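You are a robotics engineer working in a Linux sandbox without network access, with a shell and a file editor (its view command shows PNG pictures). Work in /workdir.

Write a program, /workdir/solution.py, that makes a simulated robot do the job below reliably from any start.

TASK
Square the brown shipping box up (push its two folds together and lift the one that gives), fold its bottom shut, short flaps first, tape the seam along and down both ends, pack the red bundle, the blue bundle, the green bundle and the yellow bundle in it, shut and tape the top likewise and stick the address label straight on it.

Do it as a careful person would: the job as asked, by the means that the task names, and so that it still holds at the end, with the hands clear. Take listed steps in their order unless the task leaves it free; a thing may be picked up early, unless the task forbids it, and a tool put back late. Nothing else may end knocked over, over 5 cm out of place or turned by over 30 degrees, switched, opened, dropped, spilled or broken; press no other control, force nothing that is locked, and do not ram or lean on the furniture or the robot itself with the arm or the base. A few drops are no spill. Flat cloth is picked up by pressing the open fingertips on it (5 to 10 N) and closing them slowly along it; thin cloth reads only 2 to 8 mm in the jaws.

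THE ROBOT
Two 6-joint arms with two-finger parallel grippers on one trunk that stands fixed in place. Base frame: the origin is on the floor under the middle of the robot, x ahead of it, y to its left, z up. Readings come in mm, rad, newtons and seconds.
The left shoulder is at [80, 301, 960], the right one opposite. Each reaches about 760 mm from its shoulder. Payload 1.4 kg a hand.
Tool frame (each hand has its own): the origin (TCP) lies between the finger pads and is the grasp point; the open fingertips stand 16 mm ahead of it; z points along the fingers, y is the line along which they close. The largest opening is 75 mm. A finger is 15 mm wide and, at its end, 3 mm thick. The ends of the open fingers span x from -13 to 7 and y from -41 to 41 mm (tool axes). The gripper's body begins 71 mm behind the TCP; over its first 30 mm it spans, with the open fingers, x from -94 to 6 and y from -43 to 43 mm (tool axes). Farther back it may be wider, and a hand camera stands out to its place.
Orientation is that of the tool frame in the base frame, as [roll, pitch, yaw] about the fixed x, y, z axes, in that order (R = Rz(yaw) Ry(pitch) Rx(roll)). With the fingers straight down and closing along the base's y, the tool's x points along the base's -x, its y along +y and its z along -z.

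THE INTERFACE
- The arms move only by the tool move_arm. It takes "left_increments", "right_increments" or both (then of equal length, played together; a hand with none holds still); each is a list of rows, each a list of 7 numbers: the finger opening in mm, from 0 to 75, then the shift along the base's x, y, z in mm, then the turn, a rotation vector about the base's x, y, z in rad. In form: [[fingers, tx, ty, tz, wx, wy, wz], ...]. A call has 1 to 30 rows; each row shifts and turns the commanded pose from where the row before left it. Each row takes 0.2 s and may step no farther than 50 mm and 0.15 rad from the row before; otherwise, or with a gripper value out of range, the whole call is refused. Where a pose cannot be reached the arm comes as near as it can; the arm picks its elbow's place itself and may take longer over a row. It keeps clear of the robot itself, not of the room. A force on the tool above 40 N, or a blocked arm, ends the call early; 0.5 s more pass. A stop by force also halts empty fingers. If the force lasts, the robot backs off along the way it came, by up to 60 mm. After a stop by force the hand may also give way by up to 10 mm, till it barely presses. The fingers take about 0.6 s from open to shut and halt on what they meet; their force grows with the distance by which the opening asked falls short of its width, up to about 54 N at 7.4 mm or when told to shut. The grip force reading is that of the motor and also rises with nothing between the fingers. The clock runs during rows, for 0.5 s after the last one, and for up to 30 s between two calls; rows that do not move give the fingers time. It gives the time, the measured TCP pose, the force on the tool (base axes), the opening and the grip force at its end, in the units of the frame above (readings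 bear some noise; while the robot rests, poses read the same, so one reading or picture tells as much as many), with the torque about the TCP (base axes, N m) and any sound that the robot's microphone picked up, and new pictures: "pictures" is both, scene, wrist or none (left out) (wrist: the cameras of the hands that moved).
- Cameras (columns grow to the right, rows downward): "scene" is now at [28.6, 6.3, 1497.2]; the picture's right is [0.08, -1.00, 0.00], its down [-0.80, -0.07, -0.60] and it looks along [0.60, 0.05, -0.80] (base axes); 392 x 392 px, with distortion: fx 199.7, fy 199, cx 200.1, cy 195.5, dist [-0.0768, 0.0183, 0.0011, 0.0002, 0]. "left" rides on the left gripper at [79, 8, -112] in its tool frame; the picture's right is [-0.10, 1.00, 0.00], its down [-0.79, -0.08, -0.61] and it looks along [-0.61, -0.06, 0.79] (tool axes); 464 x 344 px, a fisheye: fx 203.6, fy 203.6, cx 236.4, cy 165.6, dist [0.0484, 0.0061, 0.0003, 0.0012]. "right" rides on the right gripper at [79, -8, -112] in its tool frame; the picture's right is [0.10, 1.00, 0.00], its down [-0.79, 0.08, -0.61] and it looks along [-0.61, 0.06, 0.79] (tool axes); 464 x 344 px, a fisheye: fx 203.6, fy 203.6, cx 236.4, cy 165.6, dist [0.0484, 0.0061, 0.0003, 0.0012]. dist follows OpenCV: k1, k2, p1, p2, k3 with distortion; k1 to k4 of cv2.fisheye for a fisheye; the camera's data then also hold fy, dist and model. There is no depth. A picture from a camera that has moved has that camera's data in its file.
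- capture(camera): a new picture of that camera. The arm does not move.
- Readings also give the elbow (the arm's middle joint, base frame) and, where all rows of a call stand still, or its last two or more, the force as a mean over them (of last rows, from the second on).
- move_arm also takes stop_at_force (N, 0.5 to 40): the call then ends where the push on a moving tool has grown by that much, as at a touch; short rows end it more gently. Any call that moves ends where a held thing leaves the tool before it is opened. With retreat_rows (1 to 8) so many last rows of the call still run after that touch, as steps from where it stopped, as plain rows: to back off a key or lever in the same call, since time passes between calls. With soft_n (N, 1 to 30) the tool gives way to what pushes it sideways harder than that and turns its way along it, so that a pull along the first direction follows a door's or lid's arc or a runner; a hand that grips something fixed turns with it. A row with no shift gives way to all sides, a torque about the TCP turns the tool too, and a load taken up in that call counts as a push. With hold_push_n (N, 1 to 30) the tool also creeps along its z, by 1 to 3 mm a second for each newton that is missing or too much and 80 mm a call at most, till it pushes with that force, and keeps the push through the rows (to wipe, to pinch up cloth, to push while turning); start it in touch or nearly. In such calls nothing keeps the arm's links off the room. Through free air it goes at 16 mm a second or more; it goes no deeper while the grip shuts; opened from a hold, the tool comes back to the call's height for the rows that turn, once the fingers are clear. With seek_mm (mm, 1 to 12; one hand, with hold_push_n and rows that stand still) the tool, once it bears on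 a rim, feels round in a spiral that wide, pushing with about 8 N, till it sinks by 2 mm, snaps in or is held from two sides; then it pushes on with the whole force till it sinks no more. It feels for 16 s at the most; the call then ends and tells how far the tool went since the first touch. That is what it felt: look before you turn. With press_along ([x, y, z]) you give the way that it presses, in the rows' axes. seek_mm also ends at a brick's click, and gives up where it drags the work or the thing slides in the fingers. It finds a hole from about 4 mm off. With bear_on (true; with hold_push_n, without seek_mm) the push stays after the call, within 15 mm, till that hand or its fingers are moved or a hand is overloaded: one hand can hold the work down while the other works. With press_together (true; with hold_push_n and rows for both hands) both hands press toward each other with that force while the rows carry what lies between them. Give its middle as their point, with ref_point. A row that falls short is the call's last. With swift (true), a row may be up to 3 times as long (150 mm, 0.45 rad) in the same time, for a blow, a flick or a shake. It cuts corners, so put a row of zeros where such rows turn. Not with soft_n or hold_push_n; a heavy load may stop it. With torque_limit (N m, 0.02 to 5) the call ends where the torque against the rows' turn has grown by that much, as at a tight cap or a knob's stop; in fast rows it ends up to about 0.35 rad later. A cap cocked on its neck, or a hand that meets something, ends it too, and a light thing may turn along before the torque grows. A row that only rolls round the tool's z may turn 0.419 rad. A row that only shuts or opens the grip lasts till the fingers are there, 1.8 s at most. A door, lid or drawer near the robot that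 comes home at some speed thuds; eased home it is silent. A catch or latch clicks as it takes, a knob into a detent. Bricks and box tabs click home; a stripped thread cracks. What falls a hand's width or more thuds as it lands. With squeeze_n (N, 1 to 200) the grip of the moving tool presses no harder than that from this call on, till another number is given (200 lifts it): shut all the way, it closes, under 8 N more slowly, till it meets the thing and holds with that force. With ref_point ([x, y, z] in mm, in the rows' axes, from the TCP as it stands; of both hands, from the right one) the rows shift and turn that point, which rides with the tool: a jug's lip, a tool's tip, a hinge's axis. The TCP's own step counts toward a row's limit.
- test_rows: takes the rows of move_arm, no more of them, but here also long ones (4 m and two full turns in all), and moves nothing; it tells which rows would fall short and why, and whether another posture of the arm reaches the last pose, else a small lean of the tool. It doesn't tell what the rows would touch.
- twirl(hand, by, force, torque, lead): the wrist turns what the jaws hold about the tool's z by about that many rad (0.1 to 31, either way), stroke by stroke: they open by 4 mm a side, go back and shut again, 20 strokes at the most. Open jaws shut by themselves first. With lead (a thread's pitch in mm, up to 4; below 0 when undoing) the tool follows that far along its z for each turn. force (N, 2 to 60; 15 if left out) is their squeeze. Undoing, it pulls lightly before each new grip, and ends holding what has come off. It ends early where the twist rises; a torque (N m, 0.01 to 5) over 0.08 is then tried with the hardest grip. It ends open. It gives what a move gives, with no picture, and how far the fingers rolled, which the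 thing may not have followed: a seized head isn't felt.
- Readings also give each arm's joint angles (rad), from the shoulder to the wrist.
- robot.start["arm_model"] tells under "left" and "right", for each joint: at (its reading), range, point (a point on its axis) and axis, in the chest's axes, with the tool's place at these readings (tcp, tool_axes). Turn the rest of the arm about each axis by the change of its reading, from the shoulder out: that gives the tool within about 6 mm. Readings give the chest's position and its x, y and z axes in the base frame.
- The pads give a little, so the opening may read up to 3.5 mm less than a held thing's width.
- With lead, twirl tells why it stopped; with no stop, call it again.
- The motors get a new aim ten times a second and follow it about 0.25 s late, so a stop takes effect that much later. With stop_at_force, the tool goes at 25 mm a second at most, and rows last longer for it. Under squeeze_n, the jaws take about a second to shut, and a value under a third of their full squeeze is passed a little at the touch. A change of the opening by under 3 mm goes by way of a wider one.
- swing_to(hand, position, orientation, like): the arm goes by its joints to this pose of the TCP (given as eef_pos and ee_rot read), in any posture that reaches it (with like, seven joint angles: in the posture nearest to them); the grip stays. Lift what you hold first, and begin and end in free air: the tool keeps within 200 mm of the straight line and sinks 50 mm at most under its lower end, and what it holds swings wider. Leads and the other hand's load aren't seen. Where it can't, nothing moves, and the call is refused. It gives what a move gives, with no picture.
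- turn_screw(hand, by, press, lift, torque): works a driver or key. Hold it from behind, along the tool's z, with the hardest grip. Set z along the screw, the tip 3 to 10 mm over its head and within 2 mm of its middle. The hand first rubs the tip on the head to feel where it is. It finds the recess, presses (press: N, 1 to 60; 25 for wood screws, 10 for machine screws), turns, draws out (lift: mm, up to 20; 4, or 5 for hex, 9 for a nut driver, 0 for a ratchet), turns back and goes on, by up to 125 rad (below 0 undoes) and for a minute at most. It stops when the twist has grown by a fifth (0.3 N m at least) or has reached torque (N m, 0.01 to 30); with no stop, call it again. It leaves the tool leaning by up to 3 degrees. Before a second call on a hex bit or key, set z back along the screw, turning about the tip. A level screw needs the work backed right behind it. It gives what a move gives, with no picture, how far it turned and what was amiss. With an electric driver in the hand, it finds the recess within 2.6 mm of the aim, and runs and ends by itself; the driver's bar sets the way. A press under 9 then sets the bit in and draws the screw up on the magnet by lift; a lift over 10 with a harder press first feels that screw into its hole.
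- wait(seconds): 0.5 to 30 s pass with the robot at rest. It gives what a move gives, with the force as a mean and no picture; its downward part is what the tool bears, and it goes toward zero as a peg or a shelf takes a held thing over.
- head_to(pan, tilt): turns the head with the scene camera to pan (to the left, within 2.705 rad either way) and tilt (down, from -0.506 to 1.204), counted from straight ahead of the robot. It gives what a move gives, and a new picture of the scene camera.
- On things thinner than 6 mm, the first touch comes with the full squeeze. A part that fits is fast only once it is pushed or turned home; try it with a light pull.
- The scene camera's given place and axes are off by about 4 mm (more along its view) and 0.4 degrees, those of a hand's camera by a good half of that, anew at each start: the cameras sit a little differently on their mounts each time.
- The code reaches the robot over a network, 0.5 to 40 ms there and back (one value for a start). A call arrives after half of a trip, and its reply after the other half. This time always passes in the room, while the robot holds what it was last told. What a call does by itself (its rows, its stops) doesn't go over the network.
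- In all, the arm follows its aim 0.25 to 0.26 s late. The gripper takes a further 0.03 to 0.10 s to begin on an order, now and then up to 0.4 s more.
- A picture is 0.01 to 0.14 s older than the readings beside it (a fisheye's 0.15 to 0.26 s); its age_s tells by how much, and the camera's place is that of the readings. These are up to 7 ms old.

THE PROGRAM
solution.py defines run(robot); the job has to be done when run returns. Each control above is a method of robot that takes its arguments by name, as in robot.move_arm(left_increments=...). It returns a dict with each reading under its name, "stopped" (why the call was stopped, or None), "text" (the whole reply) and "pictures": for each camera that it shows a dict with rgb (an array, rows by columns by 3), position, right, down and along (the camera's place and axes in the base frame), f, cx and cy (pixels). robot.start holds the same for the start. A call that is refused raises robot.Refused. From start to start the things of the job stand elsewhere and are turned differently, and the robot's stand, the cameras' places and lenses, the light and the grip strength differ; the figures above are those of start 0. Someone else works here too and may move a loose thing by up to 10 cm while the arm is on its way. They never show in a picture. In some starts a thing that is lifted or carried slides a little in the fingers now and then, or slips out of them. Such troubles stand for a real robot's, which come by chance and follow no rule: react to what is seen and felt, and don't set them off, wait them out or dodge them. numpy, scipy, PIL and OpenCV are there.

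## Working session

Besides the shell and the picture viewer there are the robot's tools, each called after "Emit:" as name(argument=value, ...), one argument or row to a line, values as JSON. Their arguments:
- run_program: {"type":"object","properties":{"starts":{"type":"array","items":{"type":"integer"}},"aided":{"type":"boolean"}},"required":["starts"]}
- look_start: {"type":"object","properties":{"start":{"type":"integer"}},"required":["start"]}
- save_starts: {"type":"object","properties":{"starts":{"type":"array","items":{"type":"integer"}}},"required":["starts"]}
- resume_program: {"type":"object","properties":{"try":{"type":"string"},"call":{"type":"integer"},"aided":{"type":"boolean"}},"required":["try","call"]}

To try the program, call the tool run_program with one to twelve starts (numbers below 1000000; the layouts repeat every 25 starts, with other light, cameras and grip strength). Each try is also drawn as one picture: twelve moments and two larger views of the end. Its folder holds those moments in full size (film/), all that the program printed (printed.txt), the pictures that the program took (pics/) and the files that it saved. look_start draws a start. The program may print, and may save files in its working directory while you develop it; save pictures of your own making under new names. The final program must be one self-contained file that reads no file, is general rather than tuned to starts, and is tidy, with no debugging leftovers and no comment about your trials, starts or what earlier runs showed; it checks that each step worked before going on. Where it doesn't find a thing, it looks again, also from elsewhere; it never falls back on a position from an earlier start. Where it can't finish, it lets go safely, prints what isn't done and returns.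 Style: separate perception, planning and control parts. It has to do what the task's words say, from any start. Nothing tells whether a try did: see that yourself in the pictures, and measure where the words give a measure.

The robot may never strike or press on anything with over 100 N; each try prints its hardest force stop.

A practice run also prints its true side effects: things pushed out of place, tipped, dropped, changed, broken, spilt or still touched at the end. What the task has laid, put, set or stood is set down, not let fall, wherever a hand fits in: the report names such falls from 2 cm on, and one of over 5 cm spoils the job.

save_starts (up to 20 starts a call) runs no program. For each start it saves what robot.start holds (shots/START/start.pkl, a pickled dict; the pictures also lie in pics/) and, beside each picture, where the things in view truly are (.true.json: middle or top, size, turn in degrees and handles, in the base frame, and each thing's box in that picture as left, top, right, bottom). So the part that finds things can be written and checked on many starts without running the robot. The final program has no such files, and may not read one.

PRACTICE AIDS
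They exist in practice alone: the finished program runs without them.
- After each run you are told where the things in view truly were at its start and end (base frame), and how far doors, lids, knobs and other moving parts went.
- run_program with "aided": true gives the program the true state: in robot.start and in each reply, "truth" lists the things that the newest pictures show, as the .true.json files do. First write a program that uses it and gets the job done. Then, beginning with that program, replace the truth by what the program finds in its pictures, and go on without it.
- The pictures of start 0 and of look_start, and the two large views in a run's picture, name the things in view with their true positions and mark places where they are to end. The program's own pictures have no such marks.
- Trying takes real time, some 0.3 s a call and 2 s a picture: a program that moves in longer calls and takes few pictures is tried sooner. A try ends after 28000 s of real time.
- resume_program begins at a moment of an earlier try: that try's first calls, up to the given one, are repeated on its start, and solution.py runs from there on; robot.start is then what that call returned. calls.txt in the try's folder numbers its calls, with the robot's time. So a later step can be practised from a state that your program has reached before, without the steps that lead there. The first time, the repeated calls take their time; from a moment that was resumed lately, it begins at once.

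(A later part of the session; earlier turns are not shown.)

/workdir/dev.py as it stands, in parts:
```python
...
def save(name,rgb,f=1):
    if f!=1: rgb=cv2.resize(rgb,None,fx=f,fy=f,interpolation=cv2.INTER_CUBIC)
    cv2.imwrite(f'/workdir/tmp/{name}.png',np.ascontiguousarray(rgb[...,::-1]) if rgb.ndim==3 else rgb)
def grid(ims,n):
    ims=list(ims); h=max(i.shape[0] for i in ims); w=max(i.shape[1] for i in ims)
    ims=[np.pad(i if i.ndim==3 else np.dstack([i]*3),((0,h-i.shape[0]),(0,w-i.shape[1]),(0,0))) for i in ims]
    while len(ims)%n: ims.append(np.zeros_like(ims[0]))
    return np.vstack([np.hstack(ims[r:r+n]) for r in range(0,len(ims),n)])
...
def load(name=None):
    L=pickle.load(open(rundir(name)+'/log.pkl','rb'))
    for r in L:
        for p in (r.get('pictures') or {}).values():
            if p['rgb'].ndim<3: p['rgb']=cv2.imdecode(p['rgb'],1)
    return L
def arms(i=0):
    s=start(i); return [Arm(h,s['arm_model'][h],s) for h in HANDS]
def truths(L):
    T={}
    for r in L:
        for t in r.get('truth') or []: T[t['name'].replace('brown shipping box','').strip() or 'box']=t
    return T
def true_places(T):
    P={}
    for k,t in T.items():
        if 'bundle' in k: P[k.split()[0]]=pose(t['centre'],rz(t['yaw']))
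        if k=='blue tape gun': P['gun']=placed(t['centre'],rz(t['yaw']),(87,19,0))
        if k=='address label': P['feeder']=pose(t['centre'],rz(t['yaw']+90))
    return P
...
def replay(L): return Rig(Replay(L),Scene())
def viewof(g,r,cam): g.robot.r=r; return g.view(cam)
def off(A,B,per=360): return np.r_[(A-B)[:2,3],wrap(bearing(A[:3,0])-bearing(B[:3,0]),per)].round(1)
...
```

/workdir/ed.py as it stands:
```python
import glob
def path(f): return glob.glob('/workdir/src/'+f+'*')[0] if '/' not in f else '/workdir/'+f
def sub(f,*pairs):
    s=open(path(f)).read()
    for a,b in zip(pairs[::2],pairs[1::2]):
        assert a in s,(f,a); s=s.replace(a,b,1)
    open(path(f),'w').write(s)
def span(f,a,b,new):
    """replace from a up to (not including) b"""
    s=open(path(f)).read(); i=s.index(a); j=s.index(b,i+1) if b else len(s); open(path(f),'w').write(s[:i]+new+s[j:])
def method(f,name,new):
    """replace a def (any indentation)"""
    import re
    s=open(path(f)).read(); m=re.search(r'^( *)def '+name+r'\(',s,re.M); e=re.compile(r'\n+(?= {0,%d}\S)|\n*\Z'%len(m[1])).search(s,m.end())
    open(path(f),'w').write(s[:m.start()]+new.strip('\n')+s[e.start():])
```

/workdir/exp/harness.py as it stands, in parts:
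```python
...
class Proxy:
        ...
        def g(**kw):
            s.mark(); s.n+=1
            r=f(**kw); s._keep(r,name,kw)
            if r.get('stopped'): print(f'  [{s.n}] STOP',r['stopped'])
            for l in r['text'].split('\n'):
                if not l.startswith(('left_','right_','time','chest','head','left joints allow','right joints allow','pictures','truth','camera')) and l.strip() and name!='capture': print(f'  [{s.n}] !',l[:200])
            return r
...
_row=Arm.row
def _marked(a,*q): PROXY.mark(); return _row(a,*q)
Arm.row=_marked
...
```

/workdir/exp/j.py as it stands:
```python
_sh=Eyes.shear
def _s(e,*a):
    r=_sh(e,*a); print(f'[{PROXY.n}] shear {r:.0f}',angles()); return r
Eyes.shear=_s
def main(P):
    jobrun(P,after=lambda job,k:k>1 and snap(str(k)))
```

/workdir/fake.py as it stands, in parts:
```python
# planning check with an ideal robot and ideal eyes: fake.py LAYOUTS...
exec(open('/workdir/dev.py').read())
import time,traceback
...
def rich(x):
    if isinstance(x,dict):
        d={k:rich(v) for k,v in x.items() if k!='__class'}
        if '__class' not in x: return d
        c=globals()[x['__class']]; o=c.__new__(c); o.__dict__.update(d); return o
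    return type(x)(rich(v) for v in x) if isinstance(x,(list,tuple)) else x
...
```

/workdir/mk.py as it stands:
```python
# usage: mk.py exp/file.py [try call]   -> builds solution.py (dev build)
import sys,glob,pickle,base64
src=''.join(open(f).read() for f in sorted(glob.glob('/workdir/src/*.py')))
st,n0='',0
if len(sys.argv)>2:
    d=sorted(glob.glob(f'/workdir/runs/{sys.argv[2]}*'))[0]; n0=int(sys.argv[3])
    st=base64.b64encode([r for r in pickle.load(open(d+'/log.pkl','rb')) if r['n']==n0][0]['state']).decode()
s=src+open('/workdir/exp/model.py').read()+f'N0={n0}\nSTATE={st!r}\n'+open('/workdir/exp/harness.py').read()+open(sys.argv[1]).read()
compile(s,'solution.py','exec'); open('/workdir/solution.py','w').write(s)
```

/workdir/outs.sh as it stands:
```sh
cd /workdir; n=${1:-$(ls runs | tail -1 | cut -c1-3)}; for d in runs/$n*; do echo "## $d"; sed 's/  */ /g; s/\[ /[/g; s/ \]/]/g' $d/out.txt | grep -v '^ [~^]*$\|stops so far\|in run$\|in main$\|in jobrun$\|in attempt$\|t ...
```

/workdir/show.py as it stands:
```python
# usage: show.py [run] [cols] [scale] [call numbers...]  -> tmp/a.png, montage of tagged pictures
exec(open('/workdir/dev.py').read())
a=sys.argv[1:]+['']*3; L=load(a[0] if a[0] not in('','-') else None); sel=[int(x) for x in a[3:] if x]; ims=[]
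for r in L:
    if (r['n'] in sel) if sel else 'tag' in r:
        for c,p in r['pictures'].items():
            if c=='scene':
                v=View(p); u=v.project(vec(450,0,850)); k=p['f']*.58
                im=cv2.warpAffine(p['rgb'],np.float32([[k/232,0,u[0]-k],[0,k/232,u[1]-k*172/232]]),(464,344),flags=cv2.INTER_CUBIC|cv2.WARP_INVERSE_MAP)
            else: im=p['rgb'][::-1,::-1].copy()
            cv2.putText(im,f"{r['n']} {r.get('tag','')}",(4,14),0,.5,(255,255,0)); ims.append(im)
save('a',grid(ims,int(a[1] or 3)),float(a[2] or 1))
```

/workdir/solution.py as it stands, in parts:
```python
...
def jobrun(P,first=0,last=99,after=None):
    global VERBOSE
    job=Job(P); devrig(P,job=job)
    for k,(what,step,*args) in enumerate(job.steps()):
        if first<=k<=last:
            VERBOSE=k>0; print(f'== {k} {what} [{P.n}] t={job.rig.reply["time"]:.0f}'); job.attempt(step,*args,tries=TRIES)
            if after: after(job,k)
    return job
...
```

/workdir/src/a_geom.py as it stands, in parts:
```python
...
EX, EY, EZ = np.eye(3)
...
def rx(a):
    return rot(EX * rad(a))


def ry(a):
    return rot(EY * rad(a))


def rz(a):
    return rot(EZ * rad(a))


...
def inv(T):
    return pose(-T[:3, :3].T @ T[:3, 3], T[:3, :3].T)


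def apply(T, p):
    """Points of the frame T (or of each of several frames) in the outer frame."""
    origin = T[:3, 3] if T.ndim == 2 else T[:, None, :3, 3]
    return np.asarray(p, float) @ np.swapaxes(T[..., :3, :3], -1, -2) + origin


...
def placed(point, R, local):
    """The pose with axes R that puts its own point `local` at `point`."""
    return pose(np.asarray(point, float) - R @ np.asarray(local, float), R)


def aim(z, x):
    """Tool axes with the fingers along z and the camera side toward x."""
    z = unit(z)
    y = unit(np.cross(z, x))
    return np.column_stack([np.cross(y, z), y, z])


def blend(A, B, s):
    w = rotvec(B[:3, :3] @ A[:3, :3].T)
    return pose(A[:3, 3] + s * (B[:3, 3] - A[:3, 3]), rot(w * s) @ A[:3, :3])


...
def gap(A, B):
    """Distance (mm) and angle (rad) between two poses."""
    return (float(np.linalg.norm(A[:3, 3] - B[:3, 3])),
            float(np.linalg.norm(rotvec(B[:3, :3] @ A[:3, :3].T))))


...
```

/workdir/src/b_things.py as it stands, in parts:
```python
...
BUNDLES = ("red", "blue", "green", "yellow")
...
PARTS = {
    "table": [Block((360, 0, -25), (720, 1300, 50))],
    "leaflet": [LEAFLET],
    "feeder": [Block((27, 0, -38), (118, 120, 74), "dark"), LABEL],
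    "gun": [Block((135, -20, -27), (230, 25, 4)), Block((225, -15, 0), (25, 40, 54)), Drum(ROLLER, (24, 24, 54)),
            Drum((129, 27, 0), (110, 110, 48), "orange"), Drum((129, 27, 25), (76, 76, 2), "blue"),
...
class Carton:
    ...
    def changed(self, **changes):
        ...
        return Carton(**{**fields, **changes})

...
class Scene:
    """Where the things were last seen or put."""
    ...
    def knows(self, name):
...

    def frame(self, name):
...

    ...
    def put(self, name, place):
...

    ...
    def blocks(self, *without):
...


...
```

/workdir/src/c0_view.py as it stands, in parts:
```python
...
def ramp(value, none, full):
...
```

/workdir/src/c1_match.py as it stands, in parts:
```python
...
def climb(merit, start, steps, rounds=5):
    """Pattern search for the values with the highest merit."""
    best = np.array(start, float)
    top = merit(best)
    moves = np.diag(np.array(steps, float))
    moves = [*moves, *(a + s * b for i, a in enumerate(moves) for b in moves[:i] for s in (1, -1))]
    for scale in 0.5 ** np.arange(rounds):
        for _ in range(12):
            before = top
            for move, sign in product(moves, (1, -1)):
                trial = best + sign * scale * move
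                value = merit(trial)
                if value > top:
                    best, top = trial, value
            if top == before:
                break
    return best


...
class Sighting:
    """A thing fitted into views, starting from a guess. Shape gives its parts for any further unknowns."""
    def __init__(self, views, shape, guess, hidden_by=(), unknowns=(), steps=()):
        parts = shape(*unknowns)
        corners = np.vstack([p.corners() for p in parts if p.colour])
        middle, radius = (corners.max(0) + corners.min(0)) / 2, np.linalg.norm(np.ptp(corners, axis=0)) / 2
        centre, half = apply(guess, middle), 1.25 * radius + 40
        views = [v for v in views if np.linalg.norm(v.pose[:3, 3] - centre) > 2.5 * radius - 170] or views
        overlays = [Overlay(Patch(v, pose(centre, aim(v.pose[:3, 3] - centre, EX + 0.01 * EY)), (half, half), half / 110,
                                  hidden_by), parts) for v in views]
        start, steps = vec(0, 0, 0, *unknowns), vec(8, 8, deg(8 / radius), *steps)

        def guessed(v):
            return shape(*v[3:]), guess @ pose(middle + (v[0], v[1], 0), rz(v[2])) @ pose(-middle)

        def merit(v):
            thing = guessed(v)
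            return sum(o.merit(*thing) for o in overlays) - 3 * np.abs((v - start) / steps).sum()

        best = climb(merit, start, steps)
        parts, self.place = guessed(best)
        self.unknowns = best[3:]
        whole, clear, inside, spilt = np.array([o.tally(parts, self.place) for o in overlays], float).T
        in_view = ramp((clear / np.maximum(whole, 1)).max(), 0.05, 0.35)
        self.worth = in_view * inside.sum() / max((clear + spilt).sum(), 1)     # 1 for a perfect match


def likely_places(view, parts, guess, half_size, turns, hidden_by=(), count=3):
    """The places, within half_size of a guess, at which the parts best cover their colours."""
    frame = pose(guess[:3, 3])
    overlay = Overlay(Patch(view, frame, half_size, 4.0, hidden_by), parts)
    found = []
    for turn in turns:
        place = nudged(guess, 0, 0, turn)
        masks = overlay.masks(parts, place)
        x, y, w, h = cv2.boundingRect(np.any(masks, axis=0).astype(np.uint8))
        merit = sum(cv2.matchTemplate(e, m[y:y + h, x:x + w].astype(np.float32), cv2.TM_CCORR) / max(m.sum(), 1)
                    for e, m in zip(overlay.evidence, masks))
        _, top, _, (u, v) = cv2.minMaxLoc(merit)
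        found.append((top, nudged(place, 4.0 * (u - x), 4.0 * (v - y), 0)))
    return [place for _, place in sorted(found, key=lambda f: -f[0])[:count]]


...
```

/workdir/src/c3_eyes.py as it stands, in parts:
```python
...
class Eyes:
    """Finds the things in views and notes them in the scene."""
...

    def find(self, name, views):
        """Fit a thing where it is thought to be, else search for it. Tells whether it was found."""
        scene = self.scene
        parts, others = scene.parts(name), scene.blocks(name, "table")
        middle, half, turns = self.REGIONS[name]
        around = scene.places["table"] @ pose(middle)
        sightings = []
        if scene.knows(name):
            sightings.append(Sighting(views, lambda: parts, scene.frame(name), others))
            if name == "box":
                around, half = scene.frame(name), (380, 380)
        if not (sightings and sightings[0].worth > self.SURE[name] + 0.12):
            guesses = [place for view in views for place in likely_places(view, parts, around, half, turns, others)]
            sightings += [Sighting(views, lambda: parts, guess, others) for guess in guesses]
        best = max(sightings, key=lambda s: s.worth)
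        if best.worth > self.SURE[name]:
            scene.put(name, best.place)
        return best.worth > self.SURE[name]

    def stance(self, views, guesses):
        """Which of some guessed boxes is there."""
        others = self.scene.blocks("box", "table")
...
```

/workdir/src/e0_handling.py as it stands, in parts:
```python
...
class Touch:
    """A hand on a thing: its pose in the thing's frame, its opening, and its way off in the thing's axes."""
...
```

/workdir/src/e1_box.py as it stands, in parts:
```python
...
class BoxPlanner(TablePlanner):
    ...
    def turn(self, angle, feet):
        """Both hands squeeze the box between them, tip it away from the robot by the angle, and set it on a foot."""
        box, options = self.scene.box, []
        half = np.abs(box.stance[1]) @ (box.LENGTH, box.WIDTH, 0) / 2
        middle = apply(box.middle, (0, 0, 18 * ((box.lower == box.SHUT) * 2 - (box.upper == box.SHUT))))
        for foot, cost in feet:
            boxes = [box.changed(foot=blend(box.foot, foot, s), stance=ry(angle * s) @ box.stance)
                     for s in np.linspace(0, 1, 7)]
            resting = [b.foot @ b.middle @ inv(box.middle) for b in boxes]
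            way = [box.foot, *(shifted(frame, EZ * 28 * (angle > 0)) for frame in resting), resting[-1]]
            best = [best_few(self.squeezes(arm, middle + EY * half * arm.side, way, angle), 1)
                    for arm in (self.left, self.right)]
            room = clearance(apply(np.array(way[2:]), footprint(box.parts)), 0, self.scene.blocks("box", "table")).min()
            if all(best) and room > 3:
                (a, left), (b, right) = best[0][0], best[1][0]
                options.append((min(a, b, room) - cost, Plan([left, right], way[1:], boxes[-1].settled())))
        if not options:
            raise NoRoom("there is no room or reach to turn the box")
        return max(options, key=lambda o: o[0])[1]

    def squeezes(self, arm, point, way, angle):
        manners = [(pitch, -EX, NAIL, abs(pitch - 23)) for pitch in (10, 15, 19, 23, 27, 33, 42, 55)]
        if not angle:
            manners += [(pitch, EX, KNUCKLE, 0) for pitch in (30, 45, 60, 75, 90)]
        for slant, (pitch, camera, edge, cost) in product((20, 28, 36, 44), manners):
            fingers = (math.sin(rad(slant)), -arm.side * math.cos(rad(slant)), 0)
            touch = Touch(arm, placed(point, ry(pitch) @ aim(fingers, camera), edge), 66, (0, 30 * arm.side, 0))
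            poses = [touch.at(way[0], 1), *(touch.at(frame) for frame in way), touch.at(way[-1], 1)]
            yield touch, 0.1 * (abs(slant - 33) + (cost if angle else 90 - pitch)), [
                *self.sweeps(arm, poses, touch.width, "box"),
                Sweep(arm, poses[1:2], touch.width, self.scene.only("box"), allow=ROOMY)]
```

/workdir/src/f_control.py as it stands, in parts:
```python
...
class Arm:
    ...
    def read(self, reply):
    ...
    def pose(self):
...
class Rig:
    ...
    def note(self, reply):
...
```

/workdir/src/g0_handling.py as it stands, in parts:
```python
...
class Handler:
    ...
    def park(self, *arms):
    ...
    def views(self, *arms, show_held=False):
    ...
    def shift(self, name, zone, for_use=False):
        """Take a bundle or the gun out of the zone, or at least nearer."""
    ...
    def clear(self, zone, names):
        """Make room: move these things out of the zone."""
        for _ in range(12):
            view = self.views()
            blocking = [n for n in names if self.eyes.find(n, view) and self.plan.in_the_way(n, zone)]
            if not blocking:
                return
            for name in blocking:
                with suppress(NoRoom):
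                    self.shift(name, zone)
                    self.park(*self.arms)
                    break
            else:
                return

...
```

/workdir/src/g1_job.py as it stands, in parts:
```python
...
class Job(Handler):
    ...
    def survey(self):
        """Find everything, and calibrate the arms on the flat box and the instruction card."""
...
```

```bash
cd /workdir && cat > tmp/e.py <<'EOF'
exec(open('ed.py').read())
sub('e1','''tip it away from the robot by the angle, and set it on a foot."""
        box, options = self.scene.box, []
        half = np.abs(box.stance[1]) @ (box.LENGTH, box.WIDTH, 0) / 2
        middle = apply(box.middle, (0, 0, 18 * ((box.lower == box.SHUT) * 2 - (box.upper == box.SHUT))))
''','''tip it away from the robot by the angle, and set it on a foot.

        They take it near the side that goes up, so that it hangs right even if it pivots on the fingertips.
        """
        box, options = self.scene.box, []
        depth, half, _ = np.abs(box.stance) @ (box.LENGTH, box.WIDTH, box.HEIGHT - box.CARD) / 2
        middle = apply(box.middle, EZ * 13.5 * ((box.lower == box.SHUT) * 2.3 - (box.upper == box.SHUT)))
        if angle:
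            middle -= (min(60, depth - 15), 0, 4)
''',
'EZ * 28 * (angle > 0)','EZ * 14 * (angle > 0)',
'''            touch = Touch(arm, placed(point, ry(pitch) @ aim(fingers, camera), edge), 66, (0, 30 * arm.side, 0))
''','''            axes = ry(pitch) @ rx(3 * arm.side * (angle > 0)) @ aim(fingers, camera)
            touch = Touch(arm, placed(point, axes, edge), 20 if angle else 66, (0, 30 * arm.side, 0))
''')
sub('g0','''        for _ in range(12):
            view = self.views()
''','''        for _ in range(12):
            self.park(*self.arms)
            view = self.views()
''','''                    self.shift(name, zone)
                    self.park(*self.arms)
''','''                    self.shift(name, zone)
''')
EOF
python3 tmp/e.py; ls runs | tail -12; grep -n "^==" runs/039_start0/out.txt runs/039_start10/out.txt; cat fake_eyes.py; FROM=3 TO=8 python3 fake.py 0 5 10 3
```

```text
037_start8
037_start9
038_start0
038_start11
038_start3
038_start5
039_start0
039_start10
039_start13
039_start5
040_start10
041_start10
runs/039_start0/out.txt:1:== 0 looking the table over [0] t=0
runs/039_start0/out.txt:2:== 1 making room [24] t=36
runs/039_start0/out.txt:9:== 2 squaring the box up [70] t=85
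runs/039_start0/out.txt:15:== 3 standing the box bottom up [93] t=125
runs/039_start10/out.txt:1:== 0 looking the table over [0] t=0
runs/039_start10/out.txt:2:== 1 making room [24] t=37
runs/039_start10/out.txt:10:== 2 squaring the box up [84] t=110
runs/039_start10/out.txt:16:== 3 standing the box bottom up [106] t=149
runs/039_start10/out.txt:22:== 4 folding the bottom's short flaps [124] t=170
runs/039_start10/out.txt:29:== 5 folding the bottom's long flaps [151] t=216
runs/039_start10/out.txt:33:== 6 taping the bottom [163] t=234

job.eyes.stance=lambda v,g:0; job.eyes.grasp=lambda a,v:a.grasp
job.eyes.packed=lambda n,v,p,sc=sc:sc.packed.update({n:inv(sc.box.foot)@p}) or True
0/0 FAIL 3 standing the box bottom up: there is no room or reach to turn the box @approach68<tip112<stand_up101 box[440.  65.] 0  t=97 cpu=0
5/0 FAIL 3 standing the box bottom up: there is no room or reach to turn the box @approach68<tip112<stand_up101 box[440.  65.] 0  t=115 cpu=0
10/0 FAIL 3 standing the box bottom up: there is no room or reach to turn the box @approach68<tip112<stand_up101 box[440.  65.] -0  t=97 cpu=0
3/0 FAIL 3 standing the box bottom up: there is no room or reach to turn the box @approach68<tip112<stand_up101 box[440.  85.] -0  t=82 cpu=0
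```

```bash
cd /workdir && WHY=4 FROM=3 TO=8 python3 fake.py 0 5
```

```text
0/0 FAIL 3 standing the box bottom up: there is no room or reach to turn the box @approach68<tip112<stand_up101 box[440.  65.] 0
    right opt16 sweep0 -10 slack j4:-3@10 box:-0@2/[ 6 13 16]
    right opt8 sweep0 -18 slack j4:-6@10 box:-0@2/[ 6 13 16]
    right opt24 sweep0 -42 slack j4:-15@10 box:-0@2/[ 6 13 16]
    right opt16 sweep0 -45 slack j4:-16@10 box:-0@2/[ 6 13 16]
    right opt24 sweep0 -32 slack j4:-11@10 box:-0@2/[ 6 13 16]
    right opt16 sweep0 -39 slack j4:-14@10 box:-0@2/[ 6 13 16]
    right opt16 sweep0 -11 slack j4:-4@10 box:-0@2/[ 6 13 16]
    right opt8 sweep0 -16 slack j4:-6@10 box:-0@2/[ 6 13 16]
     t=97 cpu=1
5/0 FAIL 3 standing the box bottom up: there is no room or reach to turn the box @approach68<tip112<stand_up101 box[440.  65.] 0
    right opt16 sweep0 -8 slack j4:-3@1 box:-0@2/[ 6 13 16]
    right opt8 sweep0 -9 slack j4:-3@10 box:-0@2/[ 6 13 16]
    right opt24 sweep0 -32 slack j4:-11@10 box:-0@2/[ 6 13 16]
    right opt16 sweep0 -35 slack j4:-13@10 box:-0@2/[ 6 13 16]
    right opt24 sweep0 -24 slack j4:-8@0 box:-0@2/[ 6 13 16]
    right opt16 sweep0 -29 slack j4:-10@10 box:-0@2/[ 6 13 16]
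    right opt8 sweep0 -6 slack j4:-2@10 box:-0@2/[ 6 13 16]
    right opt16 sweep0 -8 slack j4:-3@1 box:-0@2/[ 6 13 16]
     t=115 cpu=1
```

```bash
cd /workdir && cat > tmp/e.py <<'EOF'
exec(open('ed.py').read())
sub('e1','''        for foot, cost in feet:
            boxes = [box.changed(foot=blend(box.foot, foot, s), stance=ry(angle * s) @ box.stance)
                     for s in np.linspace(0, 1, 7)]
            resting = [b.foot @ b.middle @ inv(box.middle) for b in boxes]
''','''        shares = np.linspace(0, 1, 7)
        for (foot, cost), pivot in product(feet, (0, 10, 20) if angle else [0]):
            boxes = [box.changed(foot=blend(box.foot, foot, s), stance=ry(angle * s) @ box.stance) for s in shares]
            resting = [b.foot @ b.middle @ inv(box.middle) @ placed(middle, ry(-pivot * s), middle)
                       for b, s in zip(boxes, shares)]
''','min(a, b, room) - cost,','min(a, b, room) - cost - pivot / 2,')
EOF
python3 tmp/e.py; WHY=2 FROM=3 TO=8 python3 fake.py 0 5 10 3
```

```text
5/0 ok p:gun p:gun {'fold129.fold:apart': -3, 'roll210.roll:apart': -1, 'tape237.tape:apart': -10} t=337 cpu=22
0/0 ok p:gun p:gun {'fold129.fold:apart': -3, 'roll210.roll:apart': -1, 'tape237.tape:apart': -10} t=320 cpu=22
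3/0 ok p:gun {'fold129.fold:apart': -3, 'roll210.roll:apart': -2, 'tape237.tape:apart': -9} t=288 cpu=17
10/0 ok p:gun {'fold129.fold:apart': -3, 'roll210.roll:apart': -1, 'tape237.tape:apart': -10} t=309 cpu=19
```

```bash
cd /workdir && python3 - <<'EOF'
s=open('mk.py').read()
s=s.replace("f'N0={n0}\\n","f'FIRST={int((sys.argv+[0]*3)[4])}\\nLAST={int((sys.argv+[99]*5)[5])}\\nN0={n0}\\n")
open('mk.py','w').write(s)
s=open('exp/j.py').read().replace("jobrun(P,after","jobrun(P,FIRST,LAST,after")
open('exp/j.py','w').write(s)
EOF
python3 mk.py exp/j.py 039_start0 93 3; grep -n "^FIRST\|^LAST" solution.py
```

```text
2087:FIRST=3
2088:LAST=99
```

Emit:
resume_program(
  try="039_start0",
  call=93,
  aided=true,
)

```text
start 0: the program ran to its end; ended at 233 s after 73 calls; force stops 0; side effects: ct gun is still touched; picture: runs/042_start0/film.png
truly, at the start (base frame, mm): red bundle middle [516.0, 282.0, 757.0], turned -23.0 degrees; brown shipping box inside top [465.0, 60.0, 828.0], turned -90.0 degrees; blue bundle middle [388.0, 471.0, 757.0], turned 88.0 degrees; green bundle middle [700.0, 239.0, 757.0], turned 84.0 degrees; yellow bundle middle [550.0, 419.0, 757.0], turned -30.0 degrees; address label middle [569.0, -488.0, 815.0], turned -80.0 degrees; brown shipping box back bottom flap middle [416.0, -110.0, 752.0], turned to 0.0 degrees (shut 90.0, open 0.0); brown shipping box front bottom flap middle [416.0, 60.0, 742.0], turned to 0.0 degrees (shut 90.0, open 0.0); brown shipping box left bottom flap middle [420.0, 95.0, 749.0], turned to 0.0 degrees (shut 90.0, open 0.0); brown shipping box back wall middle [510.0, -110.0, 752.0], turned to 178.0 degrees (shut 90.0, open 0.0); brown shipping box left wall middle [510.0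, 95.0, 749.0], turned to 2.0 degrees (shut 90.0, open 0.0); brown shipping box left top flap middle [600.0, 95.0, 749.0], turned to 0.0 degrees (shut 90.0, open 0.0); brown shipping box back top flap middle [604.0, -110.0, 752.0], turned to 0.0 degrees (shut 90.0, open 0.0); blue tape gun middle [536.0, -290.0, 769.0], turned -5.0 degrees
truly, at the end (base frame, mm): brown shipping box middle [416.0, -52.0, 876.0], turned -23.0 degrees; red bundle middle [517.0, 531.0, 757.0], turned -2.0 degrees; blue bundle middle [388.0, 471.0, 757.0], turned 88.0 degrees; green bundle middle [700.0, 239.0, 757.0], turned 84.0 degrees; yellow bundle middle [550.0, 419.0, 757.0], turned -30.0 degrees; address label middle [569.0, -488.0, 815.0], turned -80.0 degrees; blue tape gun middle [536.0, -291.0, 769.0], turned -6.0 degrees; label feeder middle [594.0, -484.0, 777.0], turned -80.0 degrees; brown shipping box front top flap middle [416.0, -52.0, 783.0], turned to 0.9 degrees (shut 90.0, open 0.0); brown shipping box right top flap middle [565.0, -22.0, 787.0], turned to 0.0 degrees (shut 90.0, open 0.0); brown shipping box right wall middle [565.0, -22.0, 876.0], turned to 87.7 degrees (shut 90.0, open 0.0); brown shipping box right bottom flap middle [526.0, -3.0, 923.0], turned to 90.5 degrees (shut 90.0, open 0.0); brown shipping box front bottom flap middle [429.0, -21.0, 954.0], turned to 51.7 degrees (shut 90.0, open 0.0); brown shipping box left bottom flap middle [380.0, 56.0, 921.0], turned to 93.2 degrees (shut 90.0, open 0.0); brown shipping box left top flap middle [341.0, 74.0, 787.0], turned to 0.0 degrees (shut 90.0, open 0.0); brown shipping box back top flap middle [490.0, 103.0, 783.0], turned to 2.2 degrees (shut 90.0, open 0.0)
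truly, parts that move: brown shipping box back bottom flap turns from 90 (shut) to 0 (open) degrees: 0 at the start, -1.5 to 90.3 on the way, 51.8 at the end; brown shipping box front bottom flap turns from 90 (shut) to 0 (open) degrees: 0 at the start, -1.5 to 90.3 on the way, 51.7 at the end; brown shipping box left bottom flap turns from 90 (shut) to 0 (open) degrees: 0 at the start, 0 to 158 on the way, 93.2 at the end; brown shipping box back wall turns from 90 (shut) to 0 (open) degrees: 178 at the start, 45 to 178 on the way, 92.3 at the end; brown shipping box left wall turns from 90 (shut) to 0 (open) degrees: 2 at the start, 2 to 135 on the way, 87.7 at the end; brown shipping box left top flap turns from 90 (shut) to 0 (open) degrees: 0 at the start, 0 to 0 on the way, 0 at the end; brown shipping box back top flap turns from 90 (shut) to 0 (open) degrees: 0 at the start, 0 to 3.5 on the way, 2.2 at the end; brown shipping box right bottom flap turns from 90 (shut) to 0 (open) degrees: -0 at the start, -0 to 153.6 on the way, 90.5 at the end
```

```bash
cd /workdir && sh outs.sh
```

```text
## runs/042_start0
== 3 standing the box bottom up [93] t=126
[95] see1 gun [439 -298] -7 moved200 
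[96] see1 box [467 70] 3 moved0 tilt0
[100] see3 box [467 70] 3 moved0 err[-1 1 1] lw89 tilt0
[111] t=150.6 3: kbf=0 kw=92 box[333.0, 11.0, 876.0] yaw-80.0 tilt90 fbf=1 lbf=0 ltf=0 lw=88 rbf=-0 rtf=0 rw=88
== 4 folding the bottom's short flaps [111] t=151
[112] see1 box [417 23] -79 moved1 err[-2 0 1] lw88 tilt90
[113] see1 box [418 23] -79 moved1 err[-1 0 1] lw88 tilt90
[117] see3 box [418 24] -78 moved1 err[-1 1 2] lw88 tilt90
[124] see1 box [427 18] -84 moved10 err[-2 -1 1] lb93 lw88 rb106 tilt90
[127] see2 box [427 17] -85 moved2 err[-1 -2 0] lb93 lw88 rb106 tilt90
[137] t=194.4 4: kbf=32 kw=92 box[404.0, -52.0, 876.0] yaw-24.0 tilt90 fbf=-1 ftf=1 lbf=93 ltf=0 lw=88 rbf=90 rw=88
== 5 folding the bottom's long flaps [137] t=194
[138] see1 box [435 27] -25 moved4 err[-8 2 -1] kb32 lb93 lw88 rb90 tilt90
[142] see3 box [436 24] -24 moved3 err[-7 -1 0] kb32 lb93 lw88 rb90 tilt90
[149] t=212.1 5: kbf=52 ktf=2 kw=92 box[416.0, -52.0, 876.0] yaw-23.0 tilt90 fbf=52 ftf=1 lbf=93 ltf=0 lw=88 rbf=90 rtf=0
== 6 taping the bottom [149] t=212
[150] see1 box [450 25] -24 moved14 err[-3 -2 -1] kb52 kt2 fb52 lb93 lw88 rb90 tilt90
[151] see1 gun NOT FOUND 
[162] see2 gun [442 -297] -7 moved5 err[-6 4 -2] 
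Traceback (most recent call last):
 File "solution.py", line 1962, in tape
 self.take_gun()
 File "solution.py", line 1937, in take_gun
 self.shift("gun", zone, for_use=True)
 File "solution.py", line 1707, in shift
 plan = self.pick(name, lambda: self.plan.move(name, self.plan.free_places(name, zone, for_use)))
 File "solution.py", line 1674, in pick
 self.rig.move({arm: [shifted(touch.at(frame), EZ * 20), touch.at(frame, 1)]}, 15)
 File "solution.py", line 1544, in move
 self.play(tracks, **options)
 File "solution.py", line 1508, in play
 stopped, aims = self.send(part, **options)
 File "solution.py", line 1519, in send
 rows[arm] += [arm.row(arm.aimed), arm.row(arm.aimed, arrived=arm.burdened)]
TypeError: _marked() got an unexpected keyword argument 'arrived'
END call 166 real 99 cpu 9
```

```bash
cd /workdir && sed -i 's/def _marked(a,\*q): PROXY.mark(); return _row(a,\*q)/def _marked(a,*q,**k): PROXY.mark(); return _row(a,*q,**k)/' exp/harness.py && cat > tmp/p.py <<'EOF'
exec(open('/workdir/dev.py').read())
L=load('039_start13'); g=replay(L)
ims=[]
for r in L[:30]:
    if r['call']!='capture': g.note(r)
    elif 'scene' in r['pictures']:
        v=viewof(g,r,'scene'); print(r['n']); ims.append(v)
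v=ims[0]; S=Scene(); E=Eyes(S); E.survey(v); E.find('box',[v])
T=true_places(truths(L[:30]))
parts=PARTS['gun']; others=S.blocks('gun','table'); m,h,t=E.REGIONS['gun']
for gs in likely_places(v,parts,S.places['table']@pose(m),h,t,others,8)+[T['gun']]:
    s=Sighting([v],lambda:parts,gs,others); print(off(gs,T['gun']),off(s.place,T['gun']),round(s.worth,2))
save('a',grid([v.rgb[120:340,150:392],(v.clear*255)[120:340,150:392]],2),2)
EOF
python3 tmp/p.py
```

```text
4
24
25
26
27
28
29
[ 165.5  156.8 -114. ] [ 174.3  148.8 -117.4] 0.66
[ 185.5  148.8 -124. ] [ 176.5  147.3 -118.3] 0.67
[117.5 164.8 -94. ] [107.4 155.5 -87.5] 0.67
[ 141.5  160.8 -104. ] [ 141.5  155.5 -101.9] 0.67
[-10.5  16.8  -4. ] [-3.7 10.4  0.4] 0.69
[ 205.5  136.8 -134. ] [ 185.3  143.3 -122.3] 0.66
[ 73.5 152.8 -74. ] [ 83.9 151.  -77.1] 0.66
[ 93.5 160.8 -84. ] [ 99.7 153.9 -84.2] 0.66
[0. 0. 0.] [-3.3 11.2  0.2] 0.69
```

View /workdir/tmp/a.png

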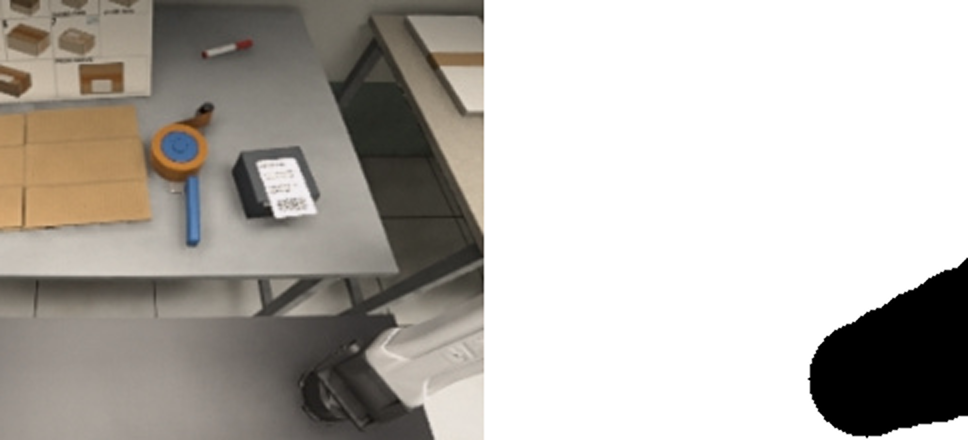

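```bash
cd /workdir && cat > tmp/e.py <<'EOF'
exec(open('ed.py').read())
sub('c1','''        in_view = ramp((clear / np.maximum(whole, 1)).max(), 0.05, 0.35)
        self.worth = in_view * inside.sum() / max((clear + spilt).sum(), 1)     # 1 for a perfect match
''','''        self.shown = (clear / np.maximum(whole, 1)).max()
        self.worth = ramp(self.shown, 0.05, 0.35) * inside.sum() / max((clear + spilt).sum(), 1)     # 1 is perfect
''','hidden_by=(), count=3)','hidden_by=(), count=4)',
'''    return [place for _, place in sorted(found, key=lambda f: -f[0])[:count]]
''','''    places = []
    for _, place in sorted(found, key=lambda f: -f[0]):
        if all(np.greater(gap(place, better), (70, 0.4)).any() for better in places):
            places.append(place)
    return places[:count]
''')
method('c3','find','''
    def find(self, name, views):
        """Fit a thing where it is thought to be, else search for it. Tells whether it was found."""
        scene = self.scene
        parts, others = scene.parts(name), scene.blocks(name, "table")
        middle, half, turns = self.REGIONS[name]
        around, expected = scene.places["table"] @ pose(middle), None
        if scene.knows(name):
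            expected = Sighting(views, lambda: parts, scene.frame(name), others)
            if name == "box":
                around, half = scene.frame(name), (380, 380)
        sightings = [expected] if expected else []
        if not (expected and expected.worth > self.SURE[name] + 0.12 and (expected.shown > 0.85 or name == "box")):
            guesses = [place for view in views for place in likely_places(view, parts, around, half, turns, others)]
            sightings += [Sighting(views, lambda: parts, guess, others) for guess in guesses]
        best = max(sightings, key=lambda s: s.worth * (0.5 + 0.5 * s.shown) + 0.05 * (s is expected))
        found = best.worth > self.SURE[name] and (best is expected or best.shown > 0.5)
        if found:
            scene.put(name, best.place)
        return found
''')
EOF
python3 tmp/e.py; cat > percept.py <<'EOF'
# percept.py RUN... : re-find loose things in every scene view of aided runs (from no knowledge and from the truth)
exec(open('/workdir/dev.py').read())
from fake import rich
import collections
def one(run):
    L=load(run); g=replay(L); out=collections.defaultdict(list)
    for r in L:
        if r['call']!='capture': g.note(r); continue
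        if 'scene' not in r['pictures'] or not r.get('state') or r['n']<24 or r['n']%3: continue
        st=rich(pickle.loads(r['state']))
        for h,a in g.arms.items(): a.__dict__.update(st[h])
        g.head_mount=st['head']; v=viewof(g,r,'scene'); T=true_places({t['name']:t for t in r['truth']})
        T={k:t@pose(R=rz(180*(k in BUNDLES))) for k,t in T.items() if k in st['scene']['places']}
        for n in T:
            for known in(0,1):
                S=Scene(); S.__dict__.update(st['scene']); S.places={**S.places,**T}
                if not known: del S.places[n]
                ok=Eyes(S).find(n,[v]); e=off(S.places[n],T[n]) if ok else None
                out[known,'miss' if not ok else 'ok' if abs(e).max()<12 else 'BAD'].append(f"{r['n']}{n[:3]}"+(str(e.round().astype(int)) if ok else ''))
    print(run,*[f'{k}:{len(v)}'+(' '+' '.join(v[:6]) if k[1]=='BAD' else '') for k,v in sorted(out.items())],flush=True)
import multiprocessing as mp
mp.Pool(2).map(one,sys.argv[1:],1)
EOF
python3 tmp/p.py | tail -9; time python3 percept.py 039_start0 039_start5 039_start10 039_start13 038_start3 038_start11
```

```text
[ 165.5  156.8 -114. ] [ 174.3  148.8 -117.4] 0.66
[-10.5  16.8  -4. ] [-3.7 10.4  0.4] 0.69
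[ 73.5 152.8 -74. ] [ 84.6 151.2 -77.4] 0.66
[ 225.5  116.8 -144. ] [ 214.7  122.1 -138.8] 0.61
[ 17.5 112.8 -44. ] [ 39.6 125.5 -54.9] 0.63
[257.5   8.8 166. ] [258.   19.6 172.1] 0.56
[133.5  56.8 106. ] [134.7  53.7  99.3] 0.26
[229.5 -59.2 136. ] [234.  -52.3 138.7] 0.53
[0. 0. 0.] [-3.3 11.2  0.2] 0.69
039_start0 (0, 'miss'):7 (0, 'ok'):24 (1, 'miss'):6 (1, 'ok'):25
039_start5 (0, 'BAD'):3 63red[-13  -6  -1] 81red[-13  -5  -1] 126gre[-15  -3  -3] (0, 'miss'):27 (0, 'ok'):37 (1, 'BAD'):14 24yel[-12  -2   0] 27yel[-12  -2   0] 30yel[-12  -2   0] 30gun[-13  -2  -1] 45yel[-12  -2   0] 63red[-13  -6  -1] (1, 'miss'):17 (1, 'ok'):36
039_start13 (0, 'BAD'):6 24blu[-13   5   2] 24gre[-14   6  -1] 24yel[-13   4  -1] 27blu[-13   5   2] 27gre[-14   6  -1] 27yel[-13   4  -1] (0, 'ok'):4 (1, 'BAD'):4 24gre[-14   6  -1] 24yel[-14   4  -1] 27gre[-14   6  -1] 27yel[-14   4  -1] (1, 'ok'):6
039_start10 (0, 'BAD'):1 126gre[-2 -8 13] (0, 'miss'):21 (0, 'ok'):43 (1, 'miss'):18 (1, 'ok'):47
038_start3 (0, 'BAD'):1 30gun[ 65 -88  49] (0, 'miss'):13 (0, 'ok'):27 (1, 'BAD'):1 30gun[ -8 -13   2] (1, 'miss'):12 (1, 'ok'):28
038_start11 (0, 'BAD'):1 51yel[-5 13 -2] (0, 'miss'):8 (0, 'ok'):26 (1, 'BAD'):3 30gre[-19   8  12] 51yel[-5 14 -1] 105fee[-14  11  15] (1, 'miss'):3 (1, 'ok'):29
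real	0m47.719s
user	1m25.651s
sys	0m0.278s
```

```bash
cd /workdir && python3 mk.py exp/j.py 042_start0 149 6
```

```text
(no output)
```

Emit:
resume_program(
  try="042_start0",
  call=149,
  aided=true,
)

```text
start 0: the program ran to its end; ended at 403 s after 109 calls; force stops 0; side effects: none; picture: runs/043_start0/film.png
truly, at the start (base frame, mm): red bundle middle [516.0, 282.0, 757.0], turned -23.0 degrees; brown shipping box inside top [465.0, 60.0, 828.0], turned -90.0 degrees; blue bundle middle [388.0, 471.0, 757.0], turned 88.0 degrees; green bundle middle [700.0, 239.0, 757.0], turned 84.0 degrees; yellow bundle middle [550.0, 419.0, 757.0], turned -30.0 degrees; address label middle [569.0, -488.0, 815.0], turned -80.0 degrees; brown shipping box back bottom flap middle [416.0, -110.0, 752.0], turned to 0.0 degrees (shut 90.0, open 0.0); brown shipping box front bottom flap middle [416.0, 60.0, 742.0], turned to 0.0 degrees (shut 90.0, open 0.0); brown shipping box left bottom flap middle [420.0, 95.0, 749.0], turned to 0.0 degrees (shut 90.0, open 0.0); brown shipping box back wall middle [510.0, -110.0, 752.0], turned to 178.0 degrees (shut 90.0, open 0.0); brown shipping box left wall middle [510.0, 95.0, 749.0], turned to 2.0 degrees (shut 90.0, open 0.0); brown shipping box left top flap middle [600.0, 95.0, 749.0], turned to 0.0 degrees (shut 90.0, open 0.0); brown shipping box back top flap middle [604.0, -110.0, 752.0], turned to 0.0 degrees (shut 90.0, open 0.0); blue tape gun middle [536.0, -290.0, 769.0], turned -5.0 degrees
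truly, at the end (base frame, mm): brown shipping box middle [470.0, -77.0, 876.0], turned 13.0 degrees; red bundle middle [517.0, 531.0, 757.0], turned -2.0 degrees; brown shipping box inside top [450.0, 8.0, 921.0], turned 13.0 degrees; blue bundle middle [388.0, 471.0, 757.0], turned 88.0 degrees; green bundle middle [700.0, 239.0, 757.0], turned 84.0 degrees; yellow bundle middle [550.0, 419.0, 757.0], turned -30.0 degrees; address label middle [569.0, -488.0, 815.0], turned -80.0 degrees; brown shipping box back wall middle [436.0, 94.0, 876.0], turned to 92.1 degrees (shut 90.0, open 0.0); brown shipping box back bottom flap middle [446.0, 52.0, 927.0], turned to 90.2 degrees (shut 90.0, open 0.0); brown shipping box front bottom flap middle [460.0, -35.0, 927.0], turned to 90.3 degrees (shut 90.0, open 0.0); brown shipping box left bottom flap middle [377.0, -11.0, 921.0], turned to 92.3 degrees (shut 90.0, open 0.0); brown shipping box right bottom flap middle [529.0, 28.0, 923.0], turned to 90.0 degrees (shut 90.0, open 0.0); brown shipping box back top flap middle [436.0, 93.0, 783.0], turned to 0.7 degrees (shut 90.0, open 0.0); brown shipping box front top flap middle [470.0, -77.0, 783.0], turned to -0.1 degrees (shut 90.0, open 0.0); brown shipping box left wall middle [335.0, -20.0, 876.0], turned to 87.9 degrees (shut 90.0, open 0.0); brown shipping box right wall middle [572.0, 37.0, 876.0], turned to 87.9 degrees (shut 90.0, open 0.0)
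truly, parts that move: brown shipping box back bottom flap turns from 90 (shut) to 0 (open) degrees: 0 at the start, -1.5 to 90.3 on the way, 90.2 at the end; brown shipping box front bottom flap turns from 90 (shut) to 0 (open) degrees: 0 at the start, -1.5 to 90.3 on the way, 90.3 at the end; brown shipping box left bottom flap turns from 90 (shut) to 0 (open) degrees: 0 at the start, 0 to 158 on the way, 92.3 at the end; brown shipping box back wall turns from 90 (shut) to 0 (open) degrees: 178 at the start, 91.3 to 178 on the way, 92.1 at the end; brown shipping box left wall turns from 90 (shut) to 0 (open) degrees: 2 at the start, 2 to 88.7 on the way, 87.9 at the end; brown shipping box left top flap turns from 90 (shut) to 0 (open) degrees: 0 at the start, 0 to 0 on the way, 0 at the end; brown shipping box back top flap turns from 90 (shut) to 0 (open) degrees: 0 at the start, 0 to 13.9 on the way, 0.7 at the end; brown shipping box right bottom flap turns from 90 (shut) to 0 (open) degrees: -0 at the start, -0 to 153.6 on the way, 90 at the end
```

```bash
cd /workdir && sh outs.sh
```

```text
## runs/043_start0
== 6 taping the bottom [149] t=212
[150] see1 box [450 25] -24 moved14 err[-3 -2 -1] kb52 kt2 fb52 lb93 lw88 rb90 tilt90
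[151] see1 gun NOT FOUND 
[162] see2 gun [441 -296] -7 moved4 err[-6 5 -2] 
[179] see2 gun [439 -320] -113 moved3 err[-6 0 1] 
[189] see1 box [451 26] -22 moved1 err[-2 -1 1] kb52 fb52 lb93 lw88 rb90 tilt90
[192] see2 box [451 26] -21 moved1 err[-2 0 2] kb52 fb52 lb93 lw88 rb90 tilt90
[198] see2 box [451 29] -23 moved3 err[-3 1 0] kb90 kt3 fb89 lb93 lw88 tilt90
 [204] ! heard: rip
 [205] ! heard: rip, rip
 [207] ! heard: rip, rip
 [208] ! left hand out of reach, approached as far as the arm can: row 5 (row 5: the arm would meet the other arm; short by 20.0 mm and 0.07 rad)
 [209] ! left hand out of reach, approached as far as the arm can: row 1 (row 1: the arm would meet the other arm; short by 13.0 mm and 0.052 rad)
 [210] ! heard: rip
 [211] ! heard: snap
[217] t=326.4 6: kbf=90 ktf=2 kw=92 box[438.0, -14.0, 876.0] yaw-37.0 tilt90 fbf=90 lbf=93 ltf=0 lw=88 rbf=91
== 7 putting the tape gun aside [217] t=326
[227] t=359.6 7: box[438.0, -14.0, 876.0] yaw-37.0 tilt90
== 8 turning the box over [227] t=360
[229] see1 gun [246 -586] 17 moved11 err[-11 -1 0] 
[230] see1 box [491 53] -36 moved47 tilt90
 [231] ! left hand out of reach, approached as far as the arm can: row 16 (row 16: the arm can't take that pose from this posture; short by 22.0 mm and 0.07 rad)
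[234] see3 box [478 63] -39 moved16 err[-14 9 -2] kb90 fb90 lb93 lw88 tilt90
[243] see1 box [450 11] 8 moved18 err[-3 0 1] kb90 fb90 lb93 lw88 tilt90
[247] see3 box [447 11] 7 moved2 err[-6 1 0] kb90 fb90 lb93 lw88 tilt90
Traceback (most recent call last):
 File "solution.py", line 1855, in turn_over
 self.tip(0 if abs(self.scene.box.yaw) > 10 else 90, feet)
 File "solution.py", line 1871, in tip
 raise Trouble("the box didn't turn with the hands")
<run_path>.Trouble: the box didn't turn with the hands
END call 258 real 212 cpu 23
```

```bash
cd /workdir && python3 trace.py 043 194 216; python3 trace.py 043 236 256; python3 show.py 043 3 1 198 217 227 233 234 243 246 247 256
```

```text
194 t277 l(382 57 1017) e(2 2 1) r(0 -0 0) P(0 0 0) F(3 -2 1) w75 
195 t278 l(380 57 1016) e(-1 1 0) r(0 0 1) P(0 0 0) F(3 -1 3) w75 
196 t281 l(371 58 941) e(-10 2 -5) r(1 2 -0) P(0 0 -15) F(-2 1 17) w75 
201 t285 r(615 -33 1056) e(0 -4 -6) r(-0 1 -1) P(0 0 0) F(4 0 -3) w22 
202 t286 r(614 -30 1057) e(-1 -1 -5) r(-0 1 -0) P(0 0 0) F(1 -0 -4) w22 
203 t287 r(613 -29 1057) e(-1 -0 -5) r(-0 1 -0) P(0 0 0) F(1 -0 -4) w22 
204 t289 r(589 -18 1060) e(-3 2 -2) r(0 1 0) P(-4 2 0) F(4 -2 -4) w22 rip
205 t292 r(564 -1 1118) e(-28 19 3) r(2 7 4) P(-4 2 0) F(3 1 -1) w22 rip, rip
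206 t296 r(489 23 1132) e(1 -1 -5) r(-0 1 -0) P(0 0 0) F(1 1 -3) w22 
207 t300 r(431 44 1103) e(2 -4 -10) r(-1 2 -1) P(0 0 -5) F(2 1 1) w22 rip, rip
208 t302 l(373 56 943) e(0 0 0) r(0 0 0) P(0 0 0) F(-3 2 8) w75 
209 t303 l(373 56 943) e(0 0 0) r(0 0 0) P(0 0 0) F(-2 1 9) w75 
210 t304 l(482 93 934) e(5 -8 -10) r(1 0 2) P(0 0 -17) F(1 -6 17) w75 rip
211 t311 r(240 119 1056) e(-9 -5 -34) r(-4 5 0) P(0 0 -5) F(-0 -0 -4) w22 snap
212 t315 r(198 142 1061) e(-3 -2 1) r(1 1 -0) P(0 0 0) F(0 -1 -4) w22 
213 t317 r(229 126 1060) e(15 -12 1) r(-2 -3 -4) P(5 -2 0) F(-0 0 -4) w22 
214 t320 r(215 135 1012) e(1 -3 -1) r(0 -1 -1) P(0 0 0) F(1 -1 -4) w22 
215 t324 r(164 12 1062) e(-0 -1 2) r(0 -0 -1) P(0 0 0) F(0 1 -4) w22 
216 t326 l(478 134 968) e(1 3 -26) r(2 0 1) P(0 0 0) F(-2 0 -2) w75 
236 t371 l(559 169 868) e(1 -2 2) r(-1 -1 -0) P(0 0 0) F(-4 -2 2) w66 r(388 -59 860) e(-2 -13 -3) r(-1 2 -2) P(0 0 0) F(2 2 -1) w66 
237 t372 l(554 169 849) e(-4 -2 -17) r(-1 2 -0) P(0 0 0) F(4 2 -1) w66 r(392 -50 868) e(2 -4 5) r(0 -1 -1) P(0 0 0) F(1 1 -0) w66 
238 t374 l(539 148 866) e(-0 0 0) r(-1 1 1) P(0 0 0) F(5 3 -2) w66 r(413 -29 864) e(4 -6 2) r(0 -0 -1) P(0 0 0) F(-3 -2 0) w66 
239 t375 l(538 143 866) e(-2 -5 -0) r(-1 1 -0) P(-4 -5 0) F(6 6 -1) w66 r(412 -22 868) e(3 0 5) r(1 -0 -1) P(4 5 0) F(-5 -6 0) w66 
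240 t379 l(421 113 868) e(-11 -17 3) r(-2 0 -4) P(-0 -7 0) F(1 2 -3) w66 r(454 -98 874) e(16 -13 11) r(2 -1 -3) P(0 7 0) F(-4 -1 -1) w66 
241 t380 l(432 121 868) e(-1 -8 3) r(-2 -0 -0) P(0 0 0) F(1 -0 -3) w66 r(458 -113 867) e(20 -29 4) r(-2 -0 -5) P(0 0 0) F(-4 0 0) w66 
242 t382 l(434 155 866) e(2 -5 0) r(-2 -0 0) P(0 0 0) F(0 -1 -3) w66 r(459 -147 863) e(21 -32 1) r(-3 0 -6) P(0 0 0) F(-3 1 -1) w66 
244 t387 l(374 134 861) e(2 -3 1) r(-2 0 1) P(0 0 0) F(-0 0 1) w20 r(425 -170 859) e(20 -38 -3) r(-1 6 4) P(0 0 0) F(1 -0 1) w20 
248 t390 l(370 135 864) e(-1 -4 2) r(-3 0 -0) P(0 0 0) F(2 1 -3) w20 r(418 -167 855) e(18 -37 -7) r(-0 8 4) P(0 0 0) F(2 -0 -1) w20 
249 t390 l(374 137 867) e(3 -2 6) r(-0 -2 1) P(0 0 0) F(1 0 -4) w20 r(382 -147 874) e(-17 -17 12) r(3 5 2) P(0 0 0) F(0 -0 -3) w20 
250 t391 l(371 138 860) e(-0 -1 -1) r(1 -0 0) P(0 0 0) F(1 -1 -3) w20 r(398 -134 894) e(-2 -3 32) r(4 -2 -0) P(0 0 0) F(1 -1 2) w20 
251 t393 l(376 110 858) e(2 1 -3) r(1 0 -0) P(0 0 0) F(-0 1 3) w20 r(397 -114 889) e(1 -13 27) r(4 -0 -1) P(0 0 0) F(-0 -1 1) w20 
252 t394 l(375 103 860) e(1 -7 -2) r(0 -0 -1) P(1 -7 0) F(-1 3 3) w20 r(390 -104 889) e(-6 -3 27) r(5 -0 2) P(-1 7 0) F(1 -2 2) w20 
253 t400 l(421 115 934) e(-2 -16 6) r(-1 -0 1) P(-0 -7 0) F(-1 -1 1) w20 r(437 -105 937) e(14 -24 7) r(6 6 3) P(0 7 0) F(-0 -0 1) w20 
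254 t402 l(425 125 931) e(2 -6 3) r(-1 -0 2) P(0 0 0) F(-0 -1 1) w20 r(442 -114 929) e(19 -34 -1) r(5 7 1) P(0 0 0) F(1 -0 1) w20 
255 t403 l(429 157 932) e(6 -4 4) r(-0 -1 2) P(0 0 0) F(-4 -2 0) w20 r(448 -148 932) e(26 -38 1) r(4 6 0) P(0 0 0) F(-5 1 1) w20 
```

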